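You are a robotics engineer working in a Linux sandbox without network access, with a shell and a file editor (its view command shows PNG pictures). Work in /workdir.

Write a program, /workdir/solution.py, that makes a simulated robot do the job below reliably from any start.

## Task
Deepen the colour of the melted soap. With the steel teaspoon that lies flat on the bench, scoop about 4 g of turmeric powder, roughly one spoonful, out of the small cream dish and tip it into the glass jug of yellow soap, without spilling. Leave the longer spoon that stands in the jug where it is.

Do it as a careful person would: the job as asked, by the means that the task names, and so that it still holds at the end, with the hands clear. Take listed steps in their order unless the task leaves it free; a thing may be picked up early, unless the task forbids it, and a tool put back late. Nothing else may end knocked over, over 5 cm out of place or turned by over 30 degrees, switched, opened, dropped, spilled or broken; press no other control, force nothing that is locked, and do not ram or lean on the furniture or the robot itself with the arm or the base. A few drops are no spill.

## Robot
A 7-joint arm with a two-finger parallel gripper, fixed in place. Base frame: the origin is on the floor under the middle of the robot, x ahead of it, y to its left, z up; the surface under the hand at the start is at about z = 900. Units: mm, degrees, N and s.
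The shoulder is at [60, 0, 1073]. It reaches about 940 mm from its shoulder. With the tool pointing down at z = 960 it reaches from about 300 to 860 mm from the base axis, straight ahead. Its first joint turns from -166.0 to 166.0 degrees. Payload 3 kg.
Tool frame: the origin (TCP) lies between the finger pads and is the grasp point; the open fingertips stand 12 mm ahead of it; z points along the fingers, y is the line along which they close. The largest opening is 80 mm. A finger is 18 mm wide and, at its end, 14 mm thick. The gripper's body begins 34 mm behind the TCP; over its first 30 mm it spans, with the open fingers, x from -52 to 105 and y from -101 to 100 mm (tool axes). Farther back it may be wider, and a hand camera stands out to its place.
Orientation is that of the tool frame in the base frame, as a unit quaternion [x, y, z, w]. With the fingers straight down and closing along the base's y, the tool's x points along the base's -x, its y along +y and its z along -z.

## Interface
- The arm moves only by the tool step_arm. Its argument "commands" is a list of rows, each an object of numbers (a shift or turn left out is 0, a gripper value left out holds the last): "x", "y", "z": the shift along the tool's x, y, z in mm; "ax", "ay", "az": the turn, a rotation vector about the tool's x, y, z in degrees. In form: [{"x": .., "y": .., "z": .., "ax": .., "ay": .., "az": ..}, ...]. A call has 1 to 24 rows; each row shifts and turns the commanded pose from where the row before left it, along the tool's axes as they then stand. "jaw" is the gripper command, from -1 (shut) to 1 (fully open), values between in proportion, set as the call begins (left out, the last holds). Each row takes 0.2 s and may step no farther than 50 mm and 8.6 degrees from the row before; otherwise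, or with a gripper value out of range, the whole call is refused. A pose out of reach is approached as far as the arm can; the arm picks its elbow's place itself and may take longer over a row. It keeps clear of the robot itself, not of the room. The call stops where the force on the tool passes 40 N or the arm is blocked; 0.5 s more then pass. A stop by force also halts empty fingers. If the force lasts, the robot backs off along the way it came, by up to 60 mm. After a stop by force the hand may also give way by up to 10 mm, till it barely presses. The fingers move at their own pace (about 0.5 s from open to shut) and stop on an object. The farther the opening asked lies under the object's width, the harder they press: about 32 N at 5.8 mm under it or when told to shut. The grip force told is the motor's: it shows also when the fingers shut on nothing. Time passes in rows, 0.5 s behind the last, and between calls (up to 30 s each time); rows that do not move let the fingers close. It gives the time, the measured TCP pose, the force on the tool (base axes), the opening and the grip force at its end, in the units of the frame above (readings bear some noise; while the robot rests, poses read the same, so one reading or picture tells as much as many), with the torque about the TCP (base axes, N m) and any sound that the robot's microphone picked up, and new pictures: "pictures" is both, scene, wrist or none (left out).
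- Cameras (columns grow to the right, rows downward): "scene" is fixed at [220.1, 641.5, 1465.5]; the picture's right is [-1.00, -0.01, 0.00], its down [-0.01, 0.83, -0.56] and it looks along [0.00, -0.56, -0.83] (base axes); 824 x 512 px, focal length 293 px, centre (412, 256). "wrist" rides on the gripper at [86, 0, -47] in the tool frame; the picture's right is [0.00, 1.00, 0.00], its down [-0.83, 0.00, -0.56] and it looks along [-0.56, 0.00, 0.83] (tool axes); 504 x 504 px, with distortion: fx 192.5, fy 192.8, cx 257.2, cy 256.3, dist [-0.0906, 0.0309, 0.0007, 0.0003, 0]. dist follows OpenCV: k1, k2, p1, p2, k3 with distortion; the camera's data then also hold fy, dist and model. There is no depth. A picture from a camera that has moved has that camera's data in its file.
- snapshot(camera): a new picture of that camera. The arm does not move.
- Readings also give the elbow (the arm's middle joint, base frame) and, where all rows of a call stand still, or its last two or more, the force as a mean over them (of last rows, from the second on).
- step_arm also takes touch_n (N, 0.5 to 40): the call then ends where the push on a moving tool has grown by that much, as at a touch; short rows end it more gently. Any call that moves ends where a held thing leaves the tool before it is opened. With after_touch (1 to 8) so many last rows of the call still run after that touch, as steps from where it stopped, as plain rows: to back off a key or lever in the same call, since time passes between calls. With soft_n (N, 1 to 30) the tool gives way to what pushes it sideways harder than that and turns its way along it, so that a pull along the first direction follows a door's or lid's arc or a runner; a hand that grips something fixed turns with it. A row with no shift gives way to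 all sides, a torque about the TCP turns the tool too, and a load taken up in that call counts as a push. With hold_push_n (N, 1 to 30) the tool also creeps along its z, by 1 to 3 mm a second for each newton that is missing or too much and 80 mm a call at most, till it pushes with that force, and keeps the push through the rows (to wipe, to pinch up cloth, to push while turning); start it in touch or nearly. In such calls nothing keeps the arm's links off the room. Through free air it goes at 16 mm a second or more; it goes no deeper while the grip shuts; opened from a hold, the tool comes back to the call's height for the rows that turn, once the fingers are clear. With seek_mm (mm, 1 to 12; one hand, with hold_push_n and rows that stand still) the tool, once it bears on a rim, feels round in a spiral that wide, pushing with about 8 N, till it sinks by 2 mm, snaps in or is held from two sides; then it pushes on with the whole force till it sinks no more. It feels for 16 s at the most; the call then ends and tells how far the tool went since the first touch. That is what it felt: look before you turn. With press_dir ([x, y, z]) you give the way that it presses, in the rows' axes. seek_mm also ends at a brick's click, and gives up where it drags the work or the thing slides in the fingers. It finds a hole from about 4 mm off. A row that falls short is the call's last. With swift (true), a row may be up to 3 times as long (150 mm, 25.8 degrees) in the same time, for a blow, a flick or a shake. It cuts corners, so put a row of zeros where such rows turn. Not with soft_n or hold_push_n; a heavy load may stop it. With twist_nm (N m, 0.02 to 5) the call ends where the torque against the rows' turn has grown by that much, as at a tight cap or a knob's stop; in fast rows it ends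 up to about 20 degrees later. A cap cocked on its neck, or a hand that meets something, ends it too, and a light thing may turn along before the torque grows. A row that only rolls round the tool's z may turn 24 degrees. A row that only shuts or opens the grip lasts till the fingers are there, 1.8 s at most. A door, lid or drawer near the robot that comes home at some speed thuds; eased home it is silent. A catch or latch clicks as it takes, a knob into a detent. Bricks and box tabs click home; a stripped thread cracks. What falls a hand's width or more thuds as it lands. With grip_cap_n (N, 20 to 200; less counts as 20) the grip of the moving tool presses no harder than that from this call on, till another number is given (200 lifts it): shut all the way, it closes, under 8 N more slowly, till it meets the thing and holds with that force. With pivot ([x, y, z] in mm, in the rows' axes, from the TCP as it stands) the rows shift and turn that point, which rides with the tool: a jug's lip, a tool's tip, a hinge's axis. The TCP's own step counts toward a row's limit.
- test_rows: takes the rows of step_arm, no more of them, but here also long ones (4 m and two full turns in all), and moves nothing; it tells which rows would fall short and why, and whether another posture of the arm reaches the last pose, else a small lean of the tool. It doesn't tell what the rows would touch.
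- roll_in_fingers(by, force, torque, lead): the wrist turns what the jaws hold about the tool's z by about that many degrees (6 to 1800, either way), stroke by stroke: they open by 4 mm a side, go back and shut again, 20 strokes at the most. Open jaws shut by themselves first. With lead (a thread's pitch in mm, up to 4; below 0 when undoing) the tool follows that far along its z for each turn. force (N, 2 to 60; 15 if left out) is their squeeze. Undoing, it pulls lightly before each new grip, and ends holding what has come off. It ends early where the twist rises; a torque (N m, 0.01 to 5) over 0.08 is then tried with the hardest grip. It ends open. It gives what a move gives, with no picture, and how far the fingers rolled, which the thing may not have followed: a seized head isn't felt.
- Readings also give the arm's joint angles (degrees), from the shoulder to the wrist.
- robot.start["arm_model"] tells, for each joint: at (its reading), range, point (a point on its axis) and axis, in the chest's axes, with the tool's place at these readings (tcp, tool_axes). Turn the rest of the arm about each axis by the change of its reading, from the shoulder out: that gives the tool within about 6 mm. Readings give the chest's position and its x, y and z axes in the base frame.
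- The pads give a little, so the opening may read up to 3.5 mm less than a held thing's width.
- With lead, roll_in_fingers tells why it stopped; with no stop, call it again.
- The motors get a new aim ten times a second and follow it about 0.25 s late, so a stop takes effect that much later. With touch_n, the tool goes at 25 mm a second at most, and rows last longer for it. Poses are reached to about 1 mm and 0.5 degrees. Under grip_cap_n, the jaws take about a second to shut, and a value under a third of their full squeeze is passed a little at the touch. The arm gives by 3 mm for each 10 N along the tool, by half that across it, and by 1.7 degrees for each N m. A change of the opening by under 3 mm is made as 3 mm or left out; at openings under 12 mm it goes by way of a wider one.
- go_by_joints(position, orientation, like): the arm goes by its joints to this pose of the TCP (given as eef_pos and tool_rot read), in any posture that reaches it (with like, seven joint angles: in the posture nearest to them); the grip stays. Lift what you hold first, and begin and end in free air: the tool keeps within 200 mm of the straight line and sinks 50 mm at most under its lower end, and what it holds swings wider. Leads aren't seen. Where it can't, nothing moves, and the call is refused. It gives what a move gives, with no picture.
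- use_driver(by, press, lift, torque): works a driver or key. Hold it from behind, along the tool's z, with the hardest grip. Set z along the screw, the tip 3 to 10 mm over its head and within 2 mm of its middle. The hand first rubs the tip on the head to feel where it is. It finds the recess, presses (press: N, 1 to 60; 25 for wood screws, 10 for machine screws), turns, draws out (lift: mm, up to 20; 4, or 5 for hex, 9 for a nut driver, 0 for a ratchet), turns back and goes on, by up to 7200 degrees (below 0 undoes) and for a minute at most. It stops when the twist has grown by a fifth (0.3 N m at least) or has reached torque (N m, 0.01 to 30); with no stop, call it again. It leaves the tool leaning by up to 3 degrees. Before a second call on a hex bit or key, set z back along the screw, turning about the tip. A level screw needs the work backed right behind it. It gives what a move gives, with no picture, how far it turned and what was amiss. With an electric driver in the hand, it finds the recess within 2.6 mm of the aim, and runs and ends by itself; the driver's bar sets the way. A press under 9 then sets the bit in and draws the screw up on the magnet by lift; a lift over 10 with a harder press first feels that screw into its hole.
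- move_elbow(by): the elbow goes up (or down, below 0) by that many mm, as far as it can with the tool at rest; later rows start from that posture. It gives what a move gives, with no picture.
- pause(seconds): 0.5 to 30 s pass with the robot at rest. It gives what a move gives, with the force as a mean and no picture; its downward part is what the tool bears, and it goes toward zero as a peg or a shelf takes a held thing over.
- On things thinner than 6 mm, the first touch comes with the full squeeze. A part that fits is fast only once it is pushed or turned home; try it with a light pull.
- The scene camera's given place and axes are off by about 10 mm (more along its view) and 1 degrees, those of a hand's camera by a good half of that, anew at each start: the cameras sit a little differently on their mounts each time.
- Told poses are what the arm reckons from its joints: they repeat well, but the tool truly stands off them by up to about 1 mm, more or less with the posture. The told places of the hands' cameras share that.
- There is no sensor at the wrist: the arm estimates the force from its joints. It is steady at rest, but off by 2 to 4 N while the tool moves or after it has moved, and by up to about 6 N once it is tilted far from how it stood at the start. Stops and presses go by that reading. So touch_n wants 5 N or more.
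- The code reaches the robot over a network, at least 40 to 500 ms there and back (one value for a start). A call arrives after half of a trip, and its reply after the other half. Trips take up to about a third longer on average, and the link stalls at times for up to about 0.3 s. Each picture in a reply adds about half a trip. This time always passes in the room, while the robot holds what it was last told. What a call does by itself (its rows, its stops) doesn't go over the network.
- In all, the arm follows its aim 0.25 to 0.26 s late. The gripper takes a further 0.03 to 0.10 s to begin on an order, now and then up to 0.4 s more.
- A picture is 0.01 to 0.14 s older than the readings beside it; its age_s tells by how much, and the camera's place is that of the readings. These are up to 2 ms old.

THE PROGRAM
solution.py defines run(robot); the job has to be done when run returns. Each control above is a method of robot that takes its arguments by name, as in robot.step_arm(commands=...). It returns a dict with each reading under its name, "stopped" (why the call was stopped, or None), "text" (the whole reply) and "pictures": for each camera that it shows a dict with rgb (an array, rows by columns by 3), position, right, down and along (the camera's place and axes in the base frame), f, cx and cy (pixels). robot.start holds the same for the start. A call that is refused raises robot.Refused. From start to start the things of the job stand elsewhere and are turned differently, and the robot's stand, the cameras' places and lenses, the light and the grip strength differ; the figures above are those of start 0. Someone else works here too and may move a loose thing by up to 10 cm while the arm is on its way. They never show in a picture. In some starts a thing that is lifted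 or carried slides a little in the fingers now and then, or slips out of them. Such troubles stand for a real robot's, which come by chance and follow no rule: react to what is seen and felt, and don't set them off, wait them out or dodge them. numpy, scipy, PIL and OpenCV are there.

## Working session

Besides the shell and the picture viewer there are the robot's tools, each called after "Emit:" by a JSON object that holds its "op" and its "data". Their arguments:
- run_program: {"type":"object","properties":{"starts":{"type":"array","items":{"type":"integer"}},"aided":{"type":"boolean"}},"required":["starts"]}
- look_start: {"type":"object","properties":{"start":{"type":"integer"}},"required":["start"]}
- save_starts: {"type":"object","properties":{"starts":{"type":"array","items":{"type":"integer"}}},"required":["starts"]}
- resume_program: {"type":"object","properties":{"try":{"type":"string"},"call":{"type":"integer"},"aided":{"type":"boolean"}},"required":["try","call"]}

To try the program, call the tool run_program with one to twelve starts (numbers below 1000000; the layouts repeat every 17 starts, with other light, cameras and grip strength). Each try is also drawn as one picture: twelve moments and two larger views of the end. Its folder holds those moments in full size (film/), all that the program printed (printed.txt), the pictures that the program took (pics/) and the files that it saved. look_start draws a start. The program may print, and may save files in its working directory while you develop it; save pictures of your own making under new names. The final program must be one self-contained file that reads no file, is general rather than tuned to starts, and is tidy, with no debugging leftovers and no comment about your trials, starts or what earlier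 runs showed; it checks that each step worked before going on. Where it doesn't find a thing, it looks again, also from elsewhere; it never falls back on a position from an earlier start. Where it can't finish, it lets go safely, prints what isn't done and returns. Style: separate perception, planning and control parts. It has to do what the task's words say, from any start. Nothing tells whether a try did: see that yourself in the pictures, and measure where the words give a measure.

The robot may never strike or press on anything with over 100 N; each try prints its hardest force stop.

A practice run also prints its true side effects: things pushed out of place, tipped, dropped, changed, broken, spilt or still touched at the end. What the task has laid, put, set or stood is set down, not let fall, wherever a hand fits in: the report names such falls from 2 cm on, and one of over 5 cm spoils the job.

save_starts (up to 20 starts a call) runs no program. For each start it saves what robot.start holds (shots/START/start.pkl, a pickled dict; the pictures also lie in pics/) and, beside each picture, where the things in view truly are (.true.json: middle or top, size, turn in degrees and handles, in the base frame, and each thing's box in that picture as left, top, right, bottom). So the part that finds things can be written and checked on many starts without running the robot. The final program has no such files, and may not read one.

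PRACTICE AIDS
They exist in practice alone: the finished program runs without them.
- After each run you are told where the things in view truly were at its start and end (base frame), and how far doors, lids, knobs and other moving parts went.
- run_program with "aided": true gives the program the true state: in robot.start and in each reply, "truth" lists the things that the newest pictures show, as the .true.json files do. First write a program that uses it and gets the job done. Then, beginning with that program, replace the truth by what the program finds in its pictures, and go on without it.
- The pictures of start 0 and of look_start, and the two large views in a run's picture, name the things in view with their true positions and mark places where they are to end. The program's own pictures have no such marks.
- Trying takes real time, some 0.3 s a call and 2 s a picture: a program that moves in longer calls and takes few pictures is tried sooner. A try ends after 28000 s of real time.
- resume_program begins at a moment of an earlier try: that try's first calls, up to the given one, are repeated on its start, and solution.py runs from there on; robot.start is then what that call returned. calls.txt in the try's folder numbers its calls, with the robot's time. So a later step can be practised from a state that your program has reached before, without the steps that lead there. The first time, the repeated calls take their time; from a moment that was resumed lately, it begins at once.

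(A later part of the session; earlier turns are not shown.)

View /workdir/v/scene0.png

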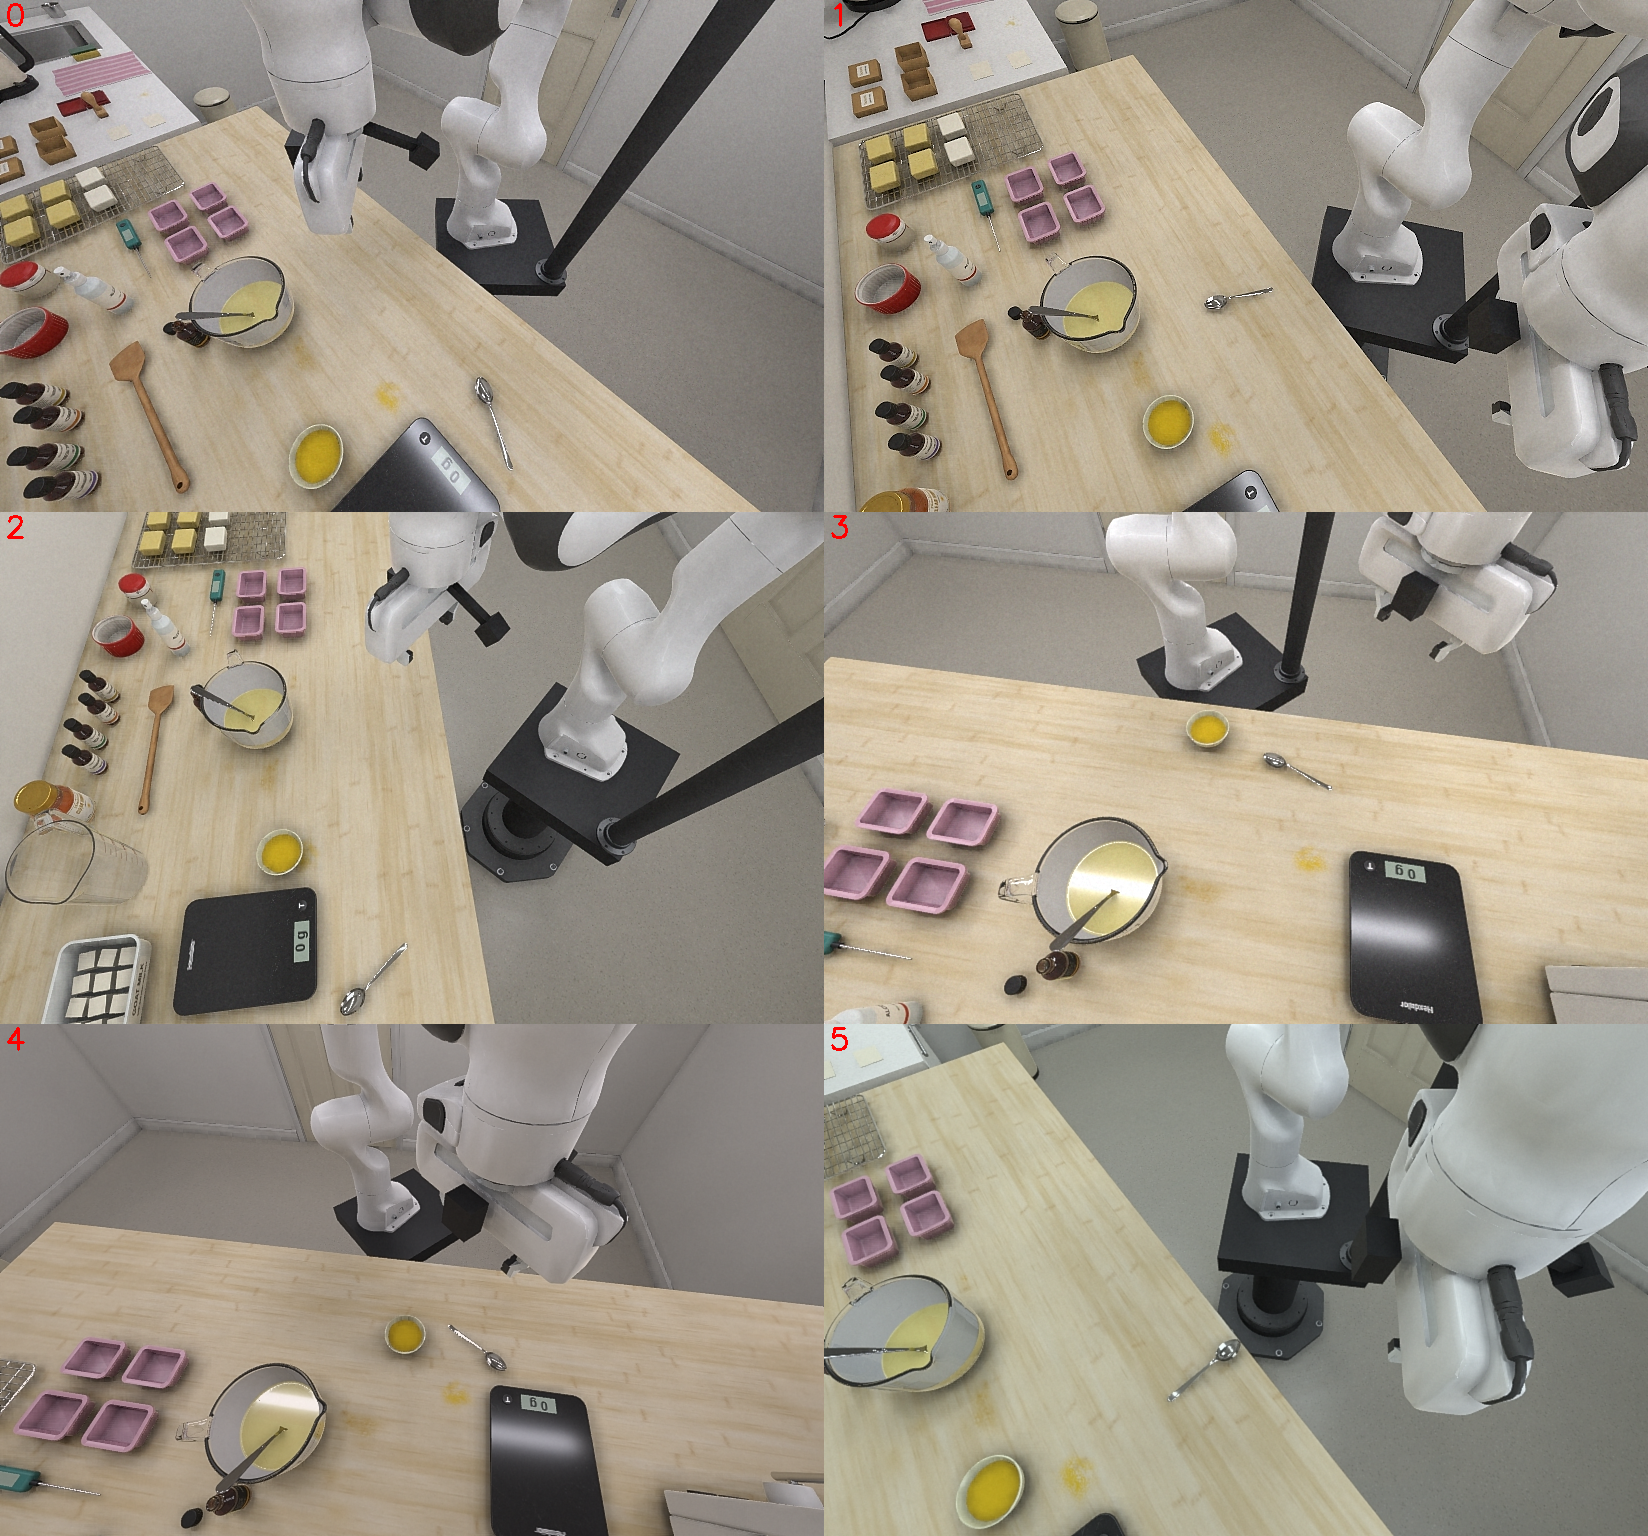

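View /workdir/v/scene6.png

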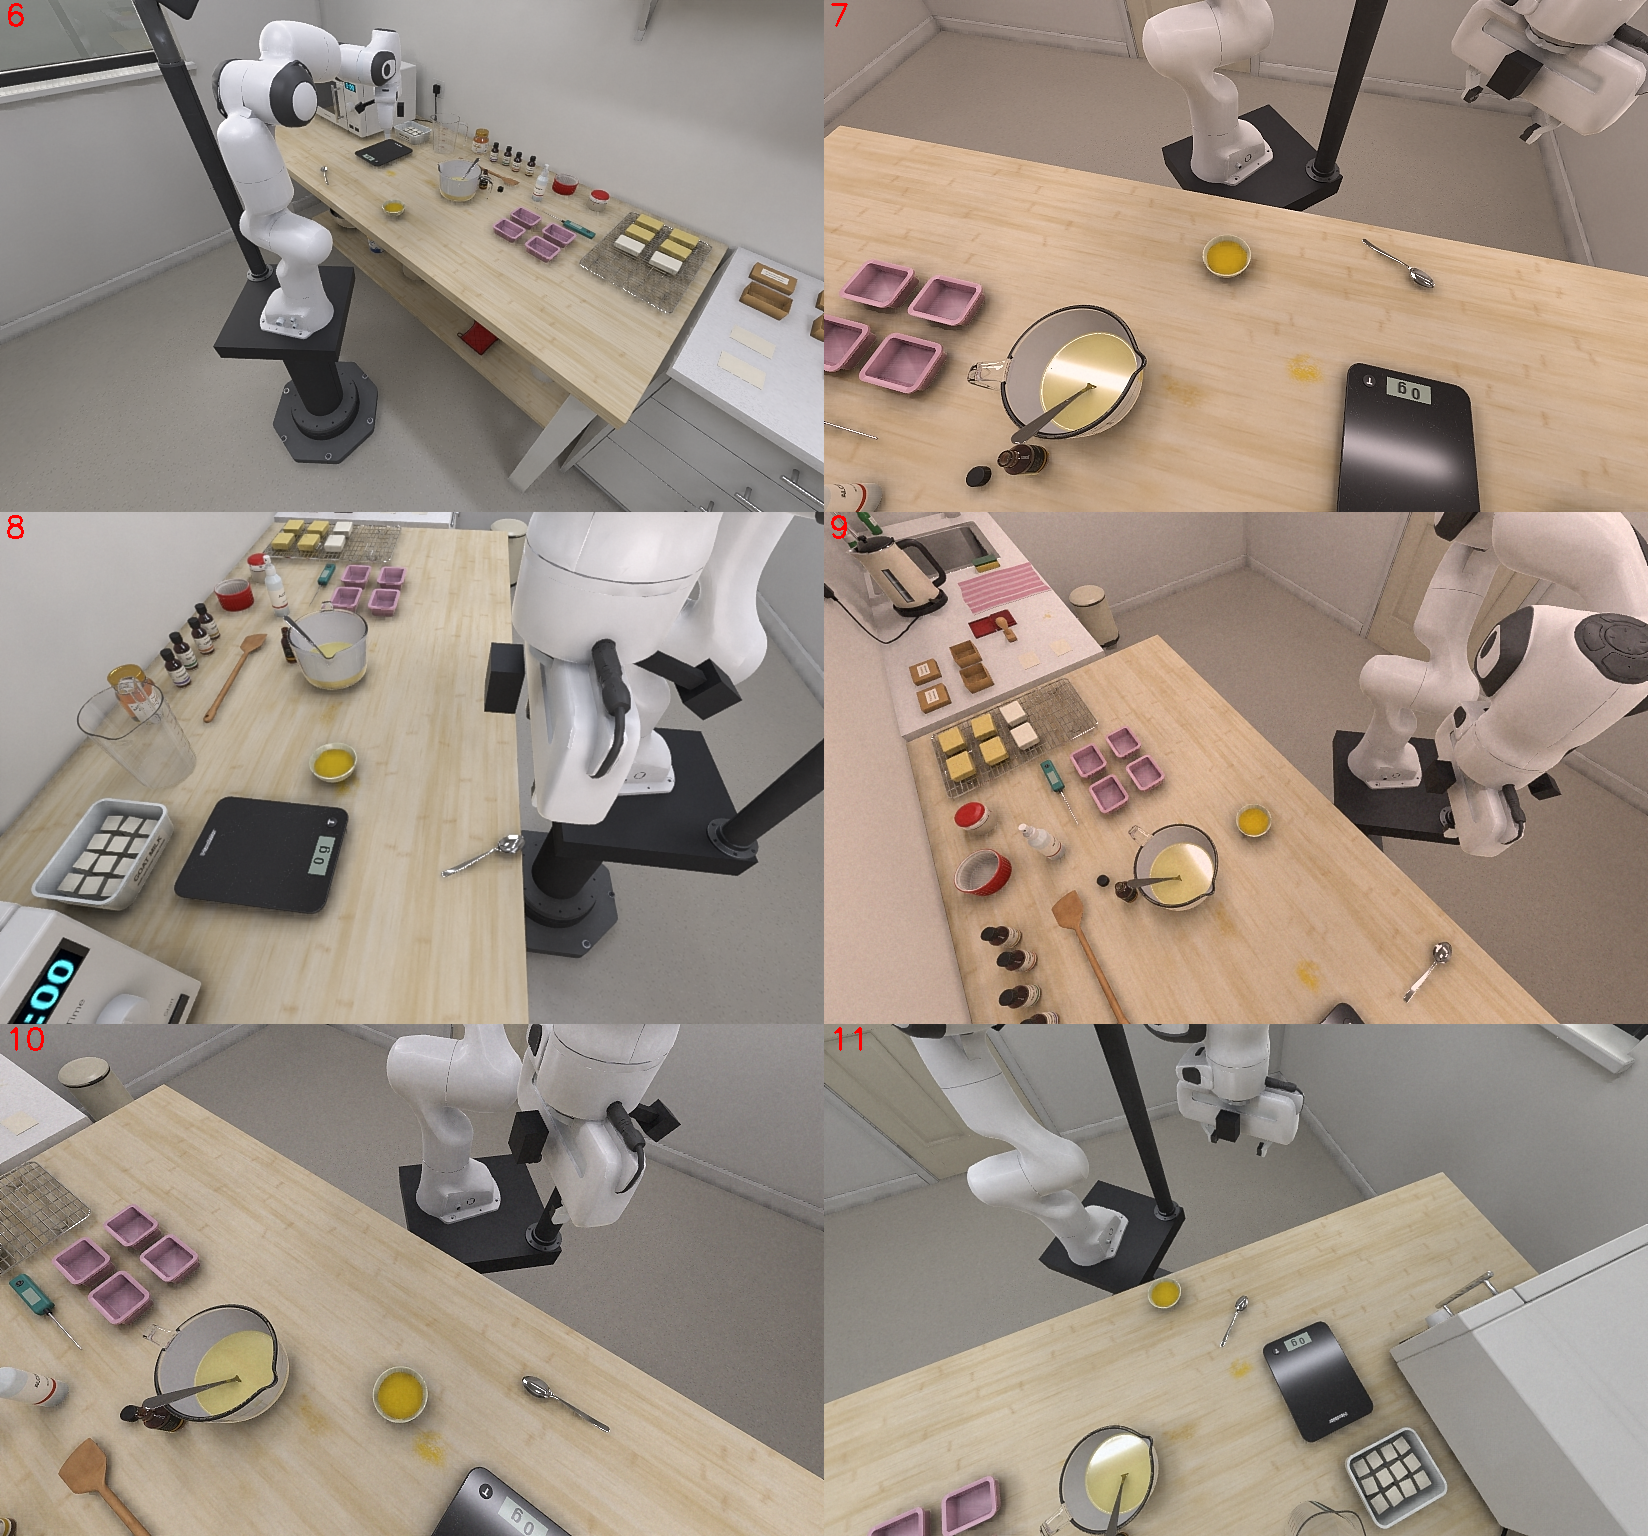

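View /workdir/v/scene12.png

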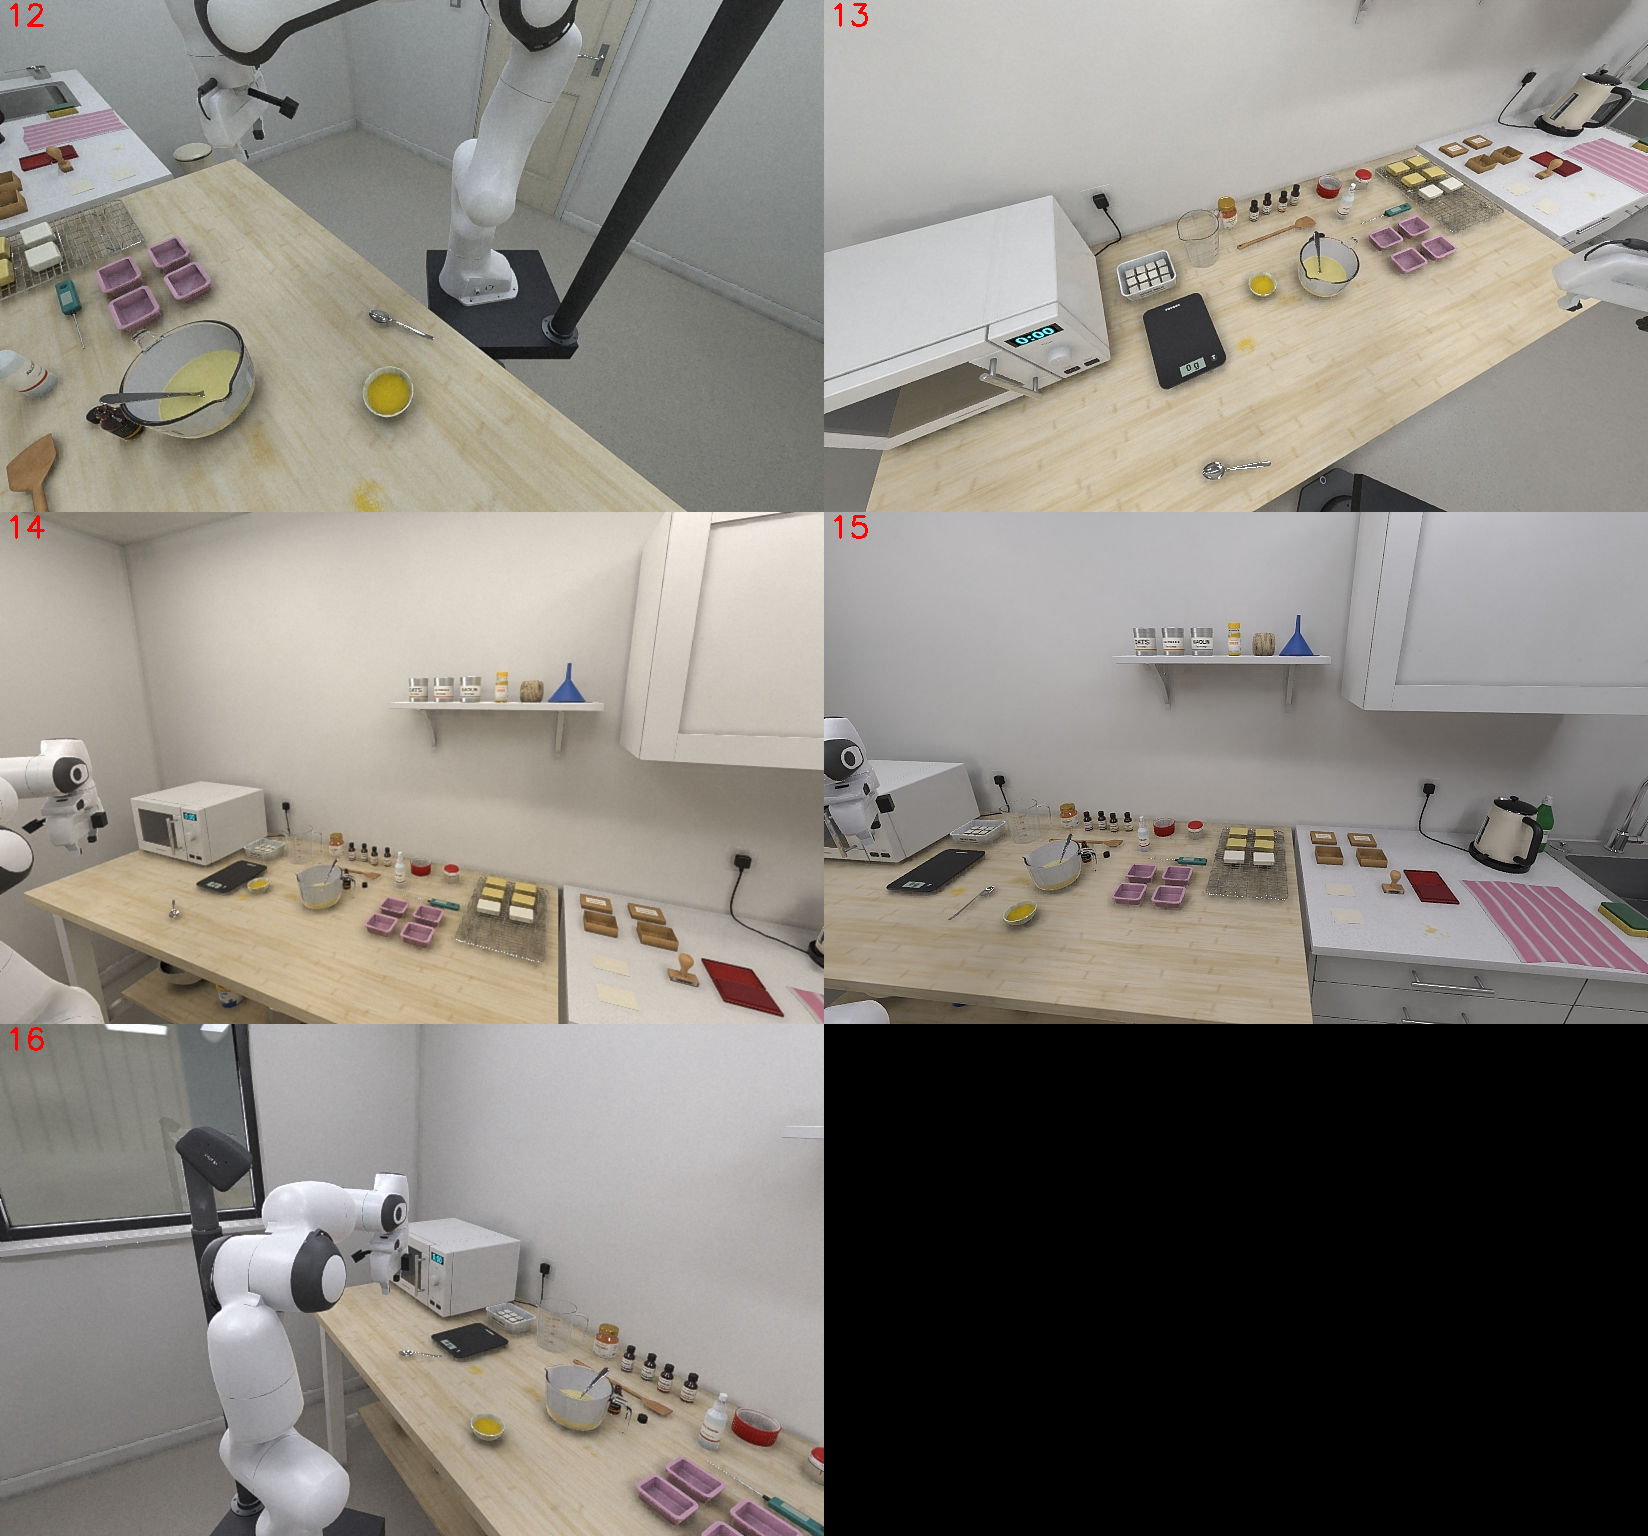

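View /workdir/v/wrist0.png

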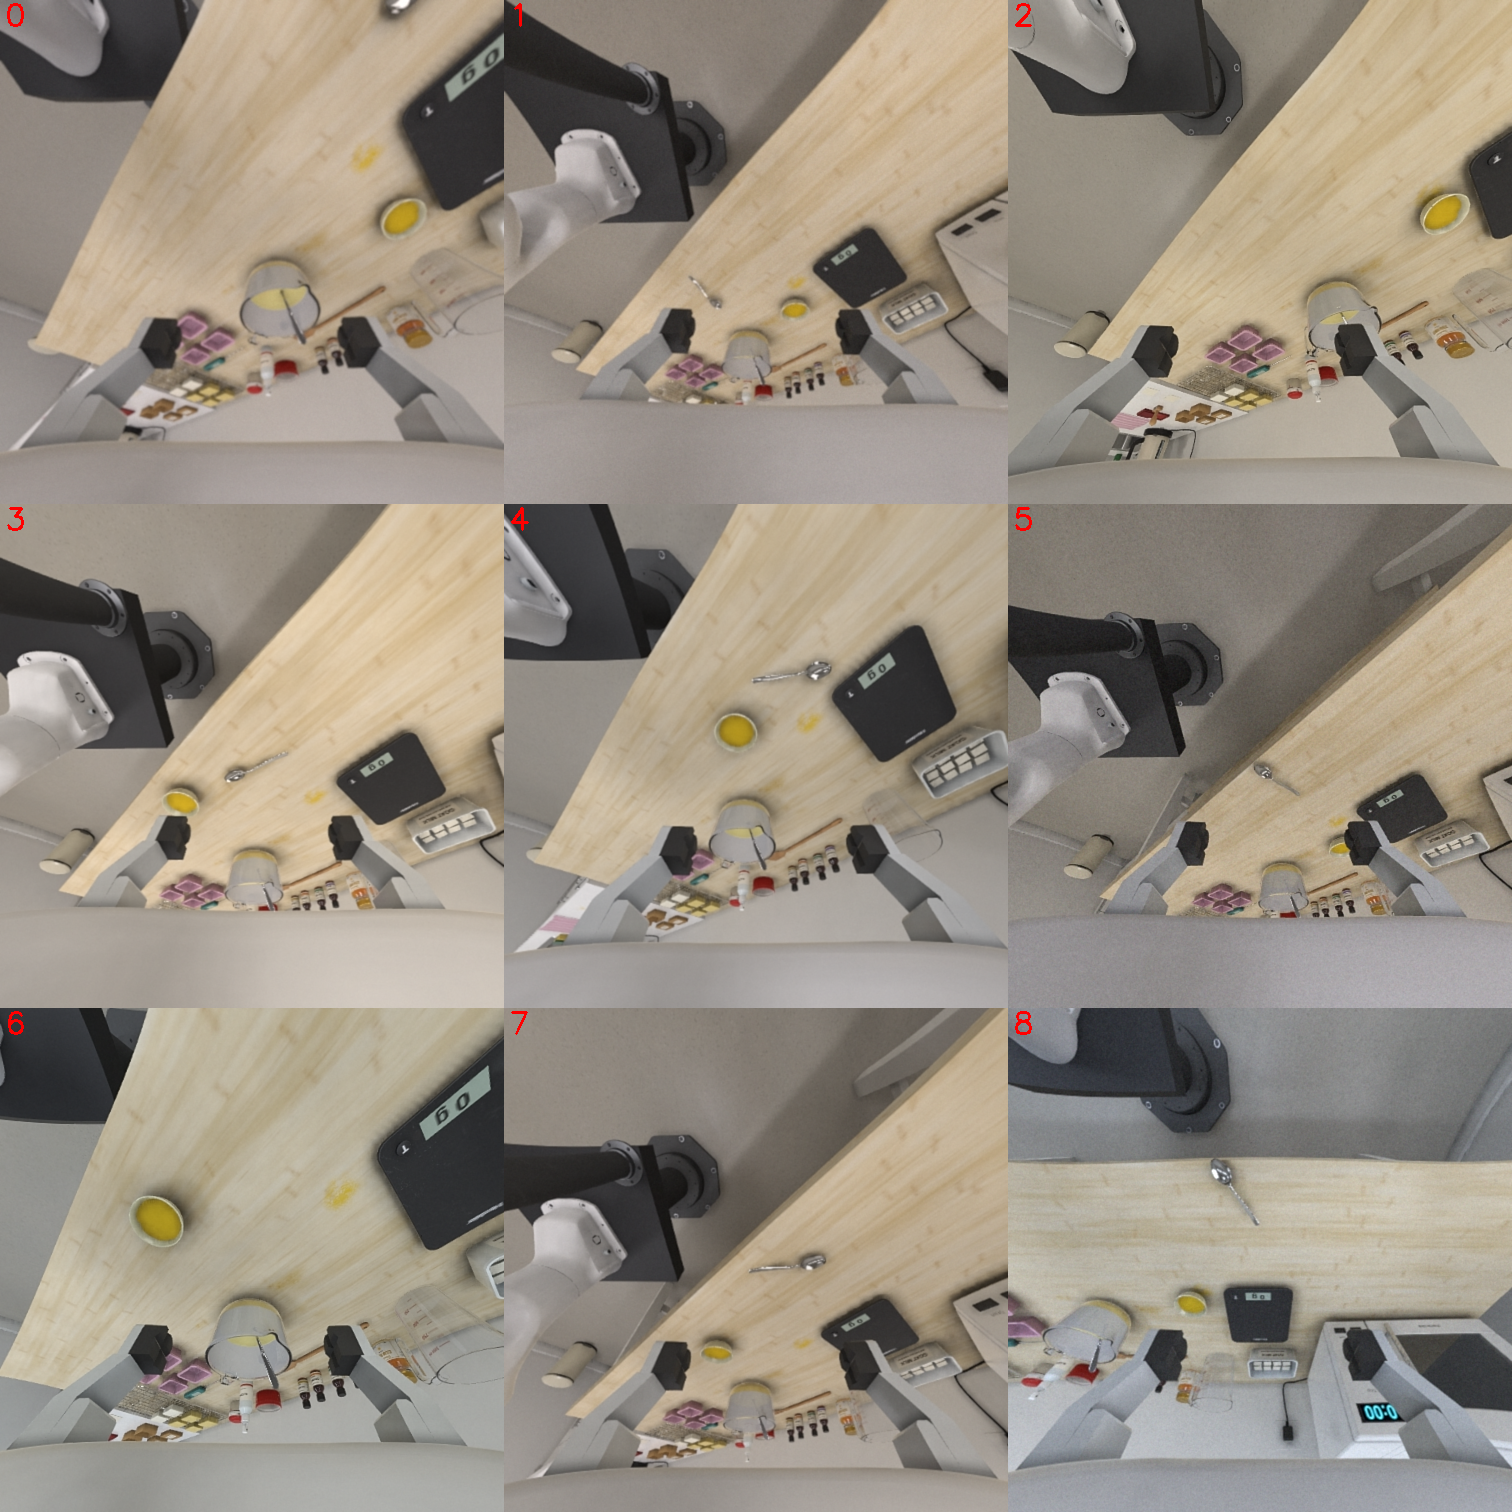

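View /workdir/v/wrist9.png

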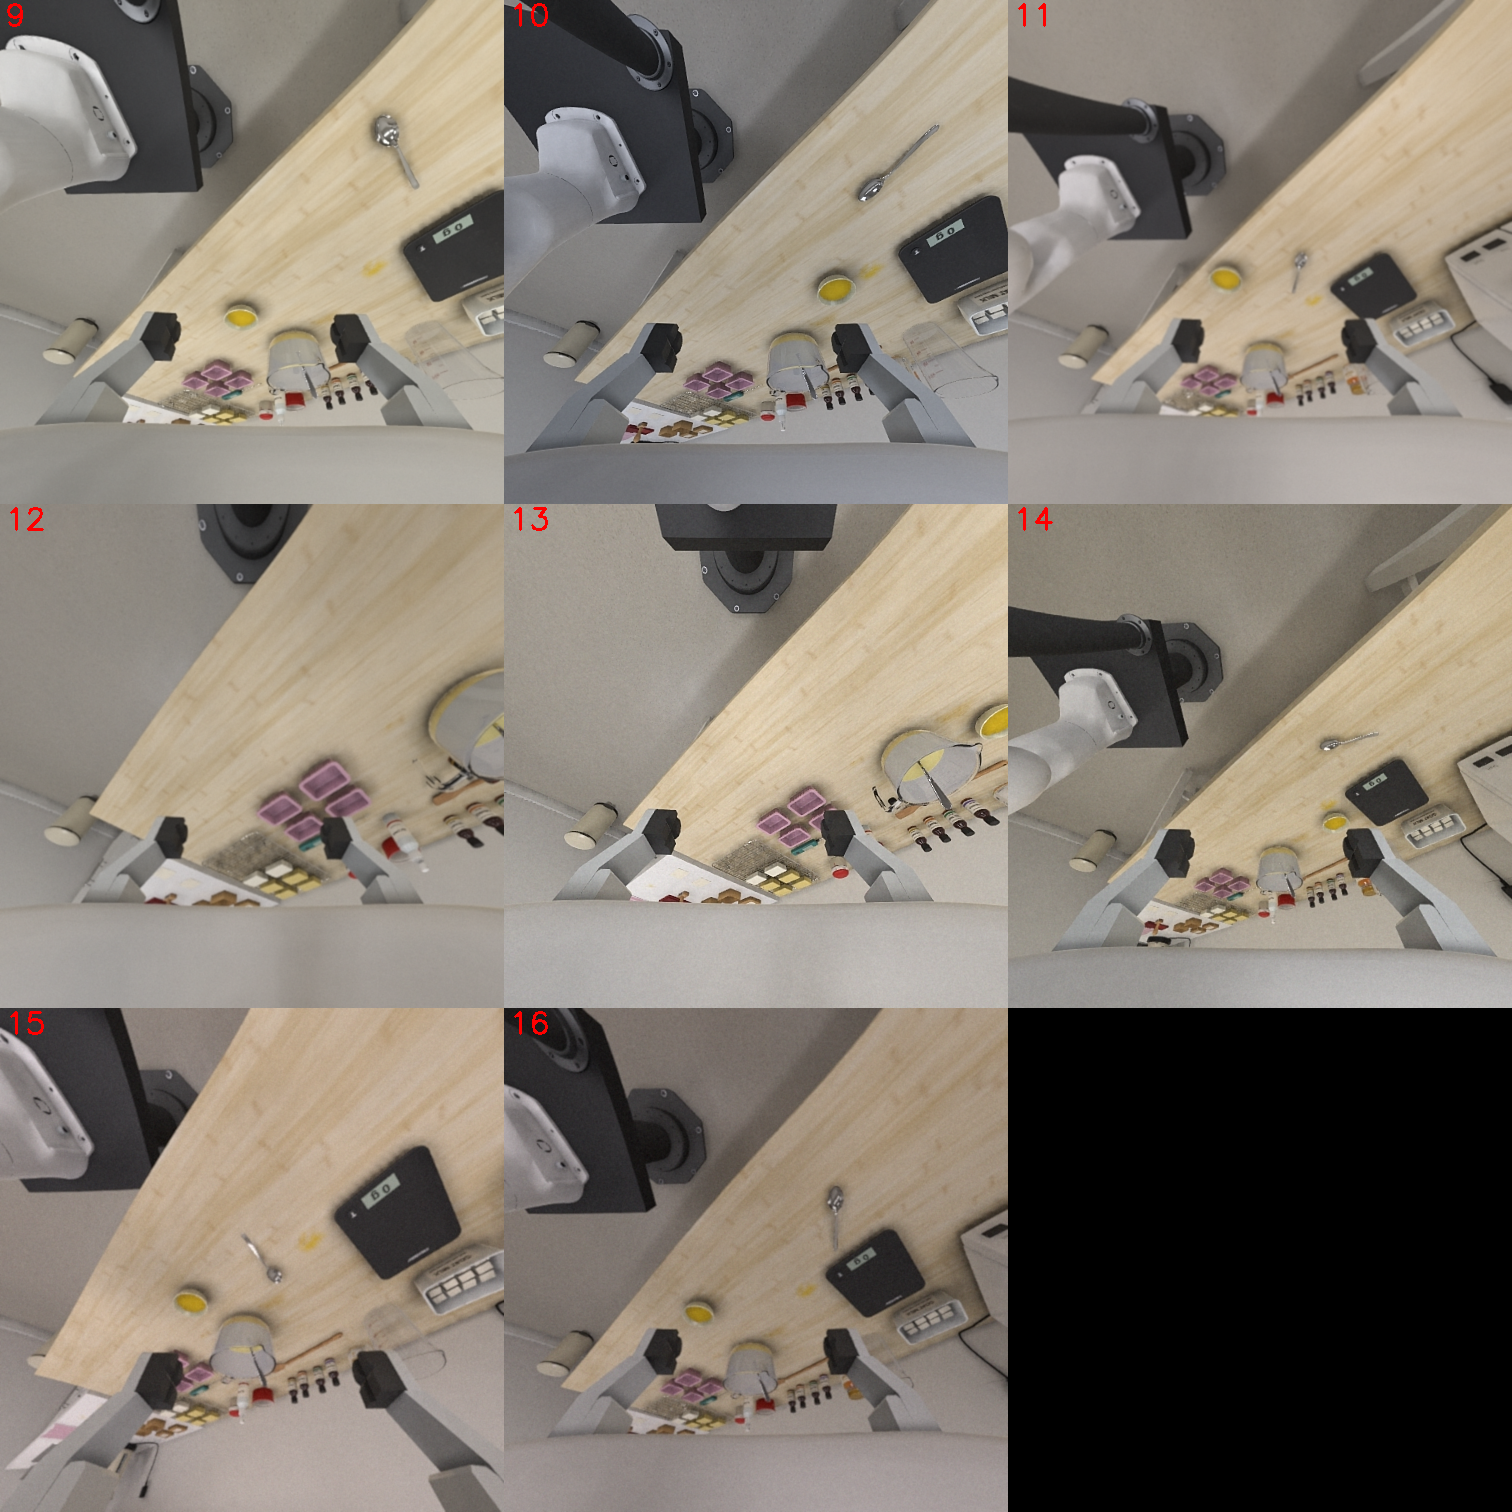

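```bash
cd /workdir; cat > cams.py <<'E'
import pickle,numpy as np
from scipy.spatial.transform import Rotation as Rot
np.set_printoptions(precision=3,suppress=True,linewidth=200)
for s in range(17):
    st=pickle.load(open(f'shots/{s}/start.pkl','rb'))
    R=Rot.from_quat(st['tool_rot']).as_matrix(); p=np.array(st['eef_pos'])
    w=st['pictures']['wrist']
    print(s,R.T@(w['position']-p),R.T@w['along'],R.T@w['right'],w['f'],w['cx'],w['cy'],w['dist'][:2],st['joint angles'], 'dist' in st['pictures']['scene'])
E
python3 cams.py
cat > solution.py <<'E'
import numpy as np, pickle, json
from scipy.spatial.transform import Rotation as Rot
def frame(heading, lean):
    h=np.radians(heading); a=np.radians(lean)
    d=np.array([np.cos(h),np.sin(h),0]); up=np.array([0,0,1.])
    z=d*np.sin(a)-up*np.cos(a); x=d*np.cos(a)+up*np.sin(a)
    return np.column_stack([x,np.cross(z,x),z])
class Arm:
    def __init__(s,robot):
        s.robot=robot; s.last=robot.start; s.n=0
    @property
    def p(s): return np.array(s.last['eef_pos'],float)
    @property
    def R(s): return Rot.from_quat(s.last['tool_rot']).as_matrix()
    def goto(s,p,R,step=30,turn=7,**kw):
        p0,R0=s.p,s.R
        rv=Rot.from_matrix(R0.T@R).as_rotvec()
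        n=int(max(1,np.ceil(np.linalg.norm(p-p0)/step),np.ceil(np.degrees(np.linalg.norm(rv))/turn)))
        rows=[]
        for i in range(n):
            Ri=R0@Rot.from_rotvec(rv*i/n).as_matrix()
            d=Ri.T@(p-p0)/n; a=np.degrees(rv)/n
            rows.append(dict(x=d[0],y=d[1],z=d[2],ax=a[0],ay=a[1],az=a[2]))
        for k in range(0,n,24):
            s.last=s.robot.step_arm(commands=rows[k:k+24],**kw)
        print('goto',np.round(p,1),'err',np.round(s.p-p,1),np.round(np.degrees(Rot.from_matrix(s.R.T@R).as_rotvec()),2),s.last['stopped'],s.last['joint angles'],s.last['t'])
    def snap(s,cam='wrist'):
        r=s.robot.snapshot(camera=cam)
        pickle.dump((s.last,r),open(f'snap{s.n}.pkl','wb')); s.n+=1
        return r
def run(robot):
    A=Arm(robot)
    print(json.dumps(robot.start['truth']))
    T={t['name']:t for t in robot.start['truth']}
    sp=T['teaspoon']; c=np.array(sp['centre']); h=sp['yaw']
    d=np.array([np.cos(np.radians(h)),np.sin(np.radians(h)),0])
    A.goto(c+[0,0,200],frame(h,0)); r=A.snap(); print(r.keys(), r['text'])
    print(A.last['text'])
    A.goto(c-d*30+[0,0,80],frame(h,20)); A.snap()
    A.goto(c-d*30+[0,0,35],frame(h,20)); A.snap()
    A.goto(c+[0,0,80],frame(h-90,0)); A.snap()
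    e=frame(h-90,0)[:,0]
    A.goto(c+e*10+[0,0,25],frame(h-90,-10)); A.snap()
    A.goto(c+[0,0,200],frame(h-90,0))
    c=np.array(T['small dish']['centre'])
    A.goto(c+[0,0,200],frame(180,0)); A.snap()
    A.goto(c+[60,0,70],frame(180,20)); A.snap()
    A.goto(c+[0,0,50],frame(180,0)); A.snap()
    A.goto(c+[0,0,250],frame(180,0))
    c=np.array(T['glass measuring jug']['centre'])
    A.goto(c+[0,0,200],frame(180,0)); r=A.snap()
    print(json.dumps(r['truth']))
E
```

```text
0 [ 86.1     0.893 -46.498] [-0.564  0.     0.826] [-0.  1.  0.] 192.5 257.2 256.3 [-0.091  0.031] [51.7, -21.9, 2.5, 121.6, 1.0, 80.1, 53.9] False
1 [ 85.195   0.63  -46.73 ] [-0.563  0.001  0.826] [ 0.001  1.    -0.   ] 192.5 257.2 256.3 [-0.091  0.031] [48.8, -24.7, 38.2, 113.6, 15.1, 86.4, 83.5] False
2 [ 86.8    -0.026 -46.7  ] [-0.562 -0.     0.827] [-0.001  1.     0.   ] 192.5 257.2 256.3 [-0.091  0.031] [51.6, -28.9, 3.0, 127.4, 1.5, 81.5, 53.9] False
3 [ 86.7    -0.027 -46.4  ] [-0.563  0.002  0.827] [ 0.001  1.    -0.001] 192.5 257.2 256.3 [-0.091  0.031] [52.1, -17.5, 42.9, 119.2, 12.3, 74.2, 90.2] False
4 [ 86.398   0.652 -46.701] [-0.563  0.001  0.826] [ 0.     1.    -0.001] 192.5 257.2 256.3 [-0.091  0.031] [74.0, -3.9, 0.5, 101.8, 0.0, 82.2, 74.3] False
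5 [ 84.893   0.063 -46.43 ] [-0.563 -0.001  0.827] [-0.002  1.    -0.   ] 192.5 257.2 256.3 [-0.091  0.031] [48.2, -15.1, 50.0, 112.6, 11.9, 77.4, 94.5] False
6 [ 85.007   0.    -46.57 ] [-0.561  0.001  0.828] [-0.001  1.    -0.001] 192.5 257.2 256.3 [-0.091  0.031] [64.5, -5.2, 0.5, 113.4, 0.0, 71.8, 65.1] False
7 [ 85.3  -1.3 -46.2] [-0.563 -0.     0.827] [-0.  1.  0.] 192.5 257.2 256.3 [-0.091  0.031] [83.6, -11.4, 24.9, 119.3, 5.0, 71.1, 106.4] False
8 [ 84.8  -0.1 -46.5] [-0.562  0.001  0.827] [ 0.     1.    -0.001] 192.5 257.2 256.3 [-0.091  0.031] [54.5, -14.2, 1.6, 113.6, 0.4, 80.6, 56.0] False
9 [ 86.498   0.839 -46.599] [-0.564 -0.001  0.826] [-0.001  1.     0.001] 192.5 257.2 256.3 [-0.091  0.031] [75.6, -34.9, 5.2, 138.0, 3.0, 76.6, 79.1] False
10 [ 85.603  -1.229 -46.4  ] [-0.563 -0.001  0.826] [-0.     1.     0.001] 192.5 257.2 256.3 [-0.091  0.031] [64.9, -37.2, 22.8, 136.4, 13.8, 78.9, 80.6] False
11 [ 86.706   0.474 -46.574] [-0.562  0.     0.827] [-0.     1.    -0.001] 192.5 257.2 256.3 [-0.091  0.031] [44.3, -20.6, 48.6, 108.7, 15.3, 85.4, 89.7] False
12 [ 84.408   0.208 -46.069] [-0.563  0.     0.827] [-0.  1. -0.] 192.5 257.2 256.3 [-0.091  0.031] [1.6, -17.1, 0.9, 122.8, 0.2, 74.2, 2.4] False
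13 [ 87.3   0.7 -45.8] [-0.563 -0.001  0.826] [0.001 1.    0.001] 192.5 257.2 256.3 [-0.091  0.031] [4.2, -33.8, 4.6, 126.0, 2.6, 87.7, 7.9] False
14 [ 86.499   0.773 -46.6  ] [-0.563 -0.     0.827] [-0.001  1.    -0.001] 192.5 257.2 256.3 [-0.091  0.031] [26.5, -21.5, 64.7, 100.1, 19.3, 89.4, 89.3] False
15 [ 85.2   0.9 -46.4] [-0.561  0.001  0.828] [ 0.001  1.    -0.001] 192.5 257.2 256.3 [-0.091  0.031] [77.3, -14.0, 2.6, 114.0, 0.7, 80.0, 79.7] False
16 [ 85.207   0.493 -46.77 ] [-0.563 -0.001  0.827] [-0.     1.     0.001] 192.5 257.2 256.3 [-0.091  0.031] [68.9, -6.7, 17.9, 106.4, 2.0, 80.0, 86.3] False
```

Emit:
{"op": "run_program", "data": {"starts": [0], "aided": true}}

```text
start 0: the program ran to its end; ended at 32 s after 20 calls; force stops 0; side effects: none; picture: runs/002_start0/film.png
truly, at the start (base frame, mm): teaspoon middle [92.0, 574.0, 907.0], turned -75.0 degrees; small dish middle [373.0, 630.0, 916.0], turned 153.0 degrees; glass measuring jug middle [558.0, 390.0, 954.0], turned 151.0 degrees; stirring spoon middle [567.0, 425.0, 965.0], turned -147.0 degrees; kitchen scale tare button middle [208.0, 604.0, 919.0], slid to -0.0 (shut 0.0, open 2.0); lemongrass oil bottle middle [645.0, 450.0, 939.0], turned -35.0 degrees
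truly, at the end (base frame, mm): teaspoon middle [92.0, 574.0, 907.0], turned -75.0 degrees; small dish middle [373.0, 630.0, 916.0], turned 153.0 degrees; glass measuring jug middle [558.0, 390.0, 954.0], turned 151.0 degrees; stirring spoon middle [567.0, 425.0, 965.0], turned -147.0 degrees; lemongrass oil bottle middle [645.0, 450.0, 939.0], turned -35.0 degrees; black bottle cap middle [710.0, 431.0, 908.0], turned -45.0 degrees; spray button middle [841.0, 382.0, 1035.0], slid to -0.0 (shut 0.0, open 6.0); wooden spatula middle [675.0, 576.0, 906.0], turned -43.0 degrees; alcohol spray bottle middle [841.0, 382.0, 961.0], turned -45.0 degrees; soap mould middle [764.0, 233.0, 914.0], turned -45.0 degrees; soap mould middle [693.0, 163.0, 914.0], turned -45.0 degrees; black bottle cap middle [800.0, 593.0, 974.0], turned -39.0 degrees; black bottle cap middle [718.0, 675.0, 974.0], turned -55.0 degrees; black bottle cap middle [767.0, 643.0, 974.0], turned -47.0 degrees; black bottle cap middle [849.0, 561.0, 974.0], turned -31.0 degrees; sweet orange oil bottle middle [800.0, 593.0, 939.0], turned -39.0 degrees
truly, parts that move: kitchen scale tare button slides from 0 (shut) to 2 (open) mm: -0 at the start, -0 to -0 on the way, -0 at the end; microwave time dial turns from 0 (shut) to 330 (open) degrees: 0 at the start, 0 to 0 on the way, 0 at the end; microwave start button slides from 0 (shut) to 2 (open) mm: -0 at the start, -0 to -0 on the way, -0 at the end; microwave stop button slides from 0 (shut) to 2 (open) mm: -0 at the start, -0 to -0 on the way, -0 at the end; spray button slides from 0 (shut) to 6 (open) mm: -0 at the start, -0 to -0 on the way, -0 at the end
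3.4, 77.7, 35.7] 31.4
[{"name": "teaspoon", "centre": [92.0, 574.0, 907.0], "size": [140.0, 29.0, 14.0], "yaw": -75.0, "tilt": 0, "foot_top_z": [900.0, 914.0], "handles": [[87.0, 593.0, 907.0]]}, {"name": "small dish", "centre": [373.0, 630.0, 916.0], "size": [81.0, 81.0, 32.0], "yaw": 153.0, "tilt": 0, "foot_top_z": [900.0, 932.0]}, {"name": "glass measuring jug", "centre": [558.0, 390.0, 954.0], "size": [220.0, 159.0, 109.0], "yaw": 151.0, "tilt": 0, "foot_top_z": [900.0, 1009.0], "handles": [[649.0, 341.0, 966.0]]}, {"name": "stirring spoon", "centre": [567.0, 425.0, 965.0], "size": [163.0, 32.0, 10.0], "yaw": -147.0, "tilt": 48, "foot_top_z": [901.0, 1029.0]}, {"name": "lemongrass oil bottle", "centre": [645.0, 450.0, 939.0], "size": [33.0, 33.0, 79.0], "yaw": -35.0, "tilt": 0, "foot_top_z": [900.0, 979.0]}, {"name": "black bottle cap", "centre": [710.0, 431.0, 908.0], "size": [22.0, 22.0, 16.0], "yaw": -45.0, "tilt": 0, "foot_top_z": [900.0, 916.0]}, {"name": "spray button", "centre": [841.0, 382.0, 1035.0], "handles": [[841.0, 382.0, 1043.0]], "moves": "slides", "axis": [0.0, 0.0, -1.0], "now": -0.0, "shut_open": [0.0, 6.0]}, {"name": "wooden spatula", "centre": [675.0, 576.0, 906.0], "size": [297.0, 57.0, 11.0], "yaw": -43.0, "tilt": 0, "foot_top_z": [900.0, 911.0], "handles": [[630.0, 618.0, 906.0]]}, {"name": "alcohol spray bottle", "centre": [841.0, 382.0, 961.0], "size": [39.0, 39.0, 123.0], "yaw": -45.0, "tilt": 0, "foot_top_z": [900.0, 1023.0]}, {"name": "soap mould", "centre": [764.0, 233.0, 914.0], "size": [81.0, 59.0, 29.0], "yaw": -45.0, "tilt": 0, "foot_top_z": [900.0, 929.0]}, {"name": "soap mould", "centre": [693.0, 163.0, 914.0], "size": [81.0, 59.0, 29.0], "yaw": -45.0, "tilt": 0, "foot_top_z": [900.0, 929.0]}, {"name": "black bottle cap", "centre":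 [800.0, 593.0, 974.0], "size": [22.0, 22.0, 16.0], "yaw": -39.0, "tilt": 0, "foot_top_z": [966.0, 982.0]}, {"name": "black bottle cap", "centre": [718.0, 675.0, 974.0], "size": [22.0, 22.0, 16.0], "yaw": -55.0, "tilt": 0, "foot_top_z": [966.0, 982.0]}, {"name": "black bottle cap", "centre": [767.0, 643.0, 974.0], "size": [22.0, 22.0, 16.0], "yaw": -47.0, "tilt": 0, "foot_top_z": [966.0, 982.0]}, {"name": "black bottle cap", "centre": [849.0, 561.0, 974.0], "size": [22.0, 22.0, 16.0], "yaw": -31.0, "tilt": 0, "foot_top_z": [966.0, 982.0]}, {"name": "sweet orange oil bottle", "centre": [800.0, 593.0, 939.0], "size": [33.0, 33.0, 79.0], "yaw": -39.0, "tilt": 0, "foot_top_z": [900.0, 979.0]}]
```

```bash
cd /workdir; ls -R runs/002_start0 | head -60; cut -c1-400 runs/002_start0/printed.txt; cat runs/002_start0/calls.txt | cut -c1-200
cat > tile.py <<'E'
import sys,cv2,numpy as np
out,cols,scale=sys.argv[1],int(sys.argv[2]),float(sys.argv[3])
ims=[]
for f in sys.argv[4:]:
    i=cv2.imread(f); i=cv2.resize(i,None,fx=scale,fy=scale,interpolation=cv2.INTER_CUBIC if scale>1 else cv2.INTER_AREA)
    cv2.putText(i,'/'.join(f.split('/')[-3:]).replace('pics/','').replace('.png',''),(3,14),0,.45,(0,0,255),1); ims.append(i)
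h=max(i.shape[0] for i in ims); w=max(i.shape[1] for i in ims)
ims=[np.pad(i,((0,h-i.shape[0]),(0,w-i.shape[1]),(0,0))) for i in ims]
while len(ims)%cols: ims.append(np.zeros_like(ims[0]))
cv2.imwrite(out,np.vstack([np.hstack(ims[r:r+cols]) for r in range(0,len(ims),cols)]))
E
python3 tile.py v/a.png 3 1 runs/002_start0/pics/*wrist.png
```

```text
runs/002_start0:
calls.txt
film
film.png
pics
printed.txt
snap0.pkl
snap1.pkl
snap2.pkl
snap3.pkl
snap4.pkl
snap5.pkl
snap6.pkl
snap7.pkl
snap8.pkl
solution.py

runs/002_start0/film:
00_0s.png
01_7s.png
02_7s.png
03_13s.png
04_13s.png
05_20s.png
06_20s.png
07_26s.png
08_26s.png
09_31s.png
10_31s.png
11_32s.png

runs/002_start0/pics:
000_scene.json
000_scene.png
000_wrist.json
000_wrist.png
002_wrist.json
002_wrist.png
005_wrist.json
005_wrist.png
007_wrist.json
007_wrist.png
010_wrist.json
010_wrist.png
012_wrist.json
012_wrist.png
016_wrist.json
016_wrist.png
018_wrist.json
018_wrist.png
020_wrist.json
020_wrist.png
025_wrist.json
025_wrist.png
[{"name": "teaspoon", "centre": [92.0, 574.0, 907.0], "size": [140.0, 29.0, 14.0], "yaw": -75.0, "tilt": 0, "foot_top_z": [900.0, 914.0], "handles": [[87.0, 593.0, 907.0]]}, {"name": "small dish", "centre": [373.0, 630.0, 916.0], "size": [81.0, 81.0, 32.0], "yaw": 153.0, "tilt": 0, "foot_top_z": [900.0, 932.0]}, {"name": "glass measuring jug", "centre": [558.0, 390.0, 954.0], "size": [220.0, 159.0
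goto [  92.  574. 1107.] err [0.  0.7 0.2] [ 0.02 -0.16  0.11] None [70.8, 3.6, 16.4, 108.8, -1.2, 67.9, -17.4] 4.0
dict_keys(['stopped', 'text', 'taken', 'truth', 'pictures']) taken
t: 4.0
eef_pos: [92.0, 574.7, 1107.2]
tool_rot: [0.794, -0.608, 0.001, 0.001]
force: [1.3, -0.1, -1.1]
ft_torque: [-0.1, 0.23, -0.05]
opening: 79.9
finger_force: 0.0
joint angles: [70.8, 3.6, 16.4, 108.8, -1.2, 67.9, -17.4]
elbow: [71.1, 101.0, 1383.0]
joints allow a turn about the tool's z of: [130.0, -190.0]
chest position: [0.2, 0.0, 1073.0]
chest axes: [[1.0, 0.0, 0.0], [0.0, 1.0, 0.0], [0.0, 0.0, 1.0]]
goto [ 84.2 603.  987. ] err [ 0.4 -0.7 -0.4] [-0.34 -0.   -0.38] None [78.1, 26.2, 13.6, 92.9, -10.9, 81.3, -9.8] 6.6
goto [ 84.2 603.  942. ] err [-0.8  0.1  0.4] [0.1  0.15 0.28] None [77.8, 29.2, 13.7, 95.2, -11.6, 76.2, -9.6] 8.5
goto [ 92. 574. 987.] err [0.4 0.1 0.6] [-0.07 -0.36 -0.52] None [80.6, 10.1, 6.3, 118.5, -1.1, 51.7, 73.0] 12.8
goto [ 82.3 571.4 932. ] err [-0.7  0.3 -1. ] [0.2  0.1  0.22] None [85.0, 13.8, 4.7, 123.6, -16.6, 41.1, 86.7] 14.8
goto [  92.  574. 1107.] err [0.5 0.1 0.2] [-0.23 -0.03  0.06] None [79.4, 3.4, 7.5, 108.9, -0.5, 67.9, 72.1] 17.5
goto [ 373.  630. 1116.] err [-0.4  0.5  0.1] [ 0.23 -0.23  0.  ] None [67.3, 28.5, -5.2, 72.0, 2.8, 79.5, 62.2] 20.4
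goto [433. 630. 986.] err [ 0.5 -0.4  1.6] [-0.09  0.19 -0.13] None [55.0, 48.9, -0.2, 55.9, 16.2, 87.1, 52.4] 23.0
goto [373. 630. 966.] err [ 0.9 -0.4 -1.3] [ 0.11 -0.23 -0.11] None [69.9, 33.4, -8.1, 86.8, 5.4, 60.1, 60.5] 25.4
goto [ 373.  630. 1166.] err [-2.   0.7  0.6] [0.   0.34 0.  ] None [68.7, 29.7, -7.3, 62.9, 3.4, 87.5, 62.2] 28.3
goto [ 558.  390. 1154.] err [1.3 0.2 0. ] [0.   0.11 0.23] None [50.6, 13.6, -14.4, 89.0, 3.4, 77.7, 35.7] 31.4
[{"name": "teaspoon", "centre": [92.0, 574.0, 907.0], "size": [140.0, 29.0, 14.0], "yaw": -75.0, "tilt": 0, "foot_top_z": [900.0, 914.0], "handles": [[87.0, 593.0, 907.0]]}, {"name": "small dish", "centre": [373.0, 630.0, 916.0], "size": [81.0, 81.0, 32.0], "yaw": 153.0, "tilt": 0, "foot_top_z": [900.0, 932.0]}, {"name": "glass measuring jug", "centre": [558.0, 390.0, 954.0], "size": [220.0, 159.0
1 4.0 s step_arm
2 4.4 s snapshot
3 6.6 s step_arm
4 7.0 s snapshot
5 8.5 s step_arm
6 8.9 s snapshot
7 12.8 s step_arm
8 13.2 s snapshot
9 14.8 s step_arm
10 15.2 s snapshot
11 17.5 s step_arm
12 20.4 s step_arm
13 20.8 s snapshot
14 23.0 s step_arm
15 23.4 s snapshot
16 25.4 s step_arm
17 25.8 s snapshot
18 28.3 s step_arm
19 31.4 s step_arm
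20 31.9 s snapshot
```

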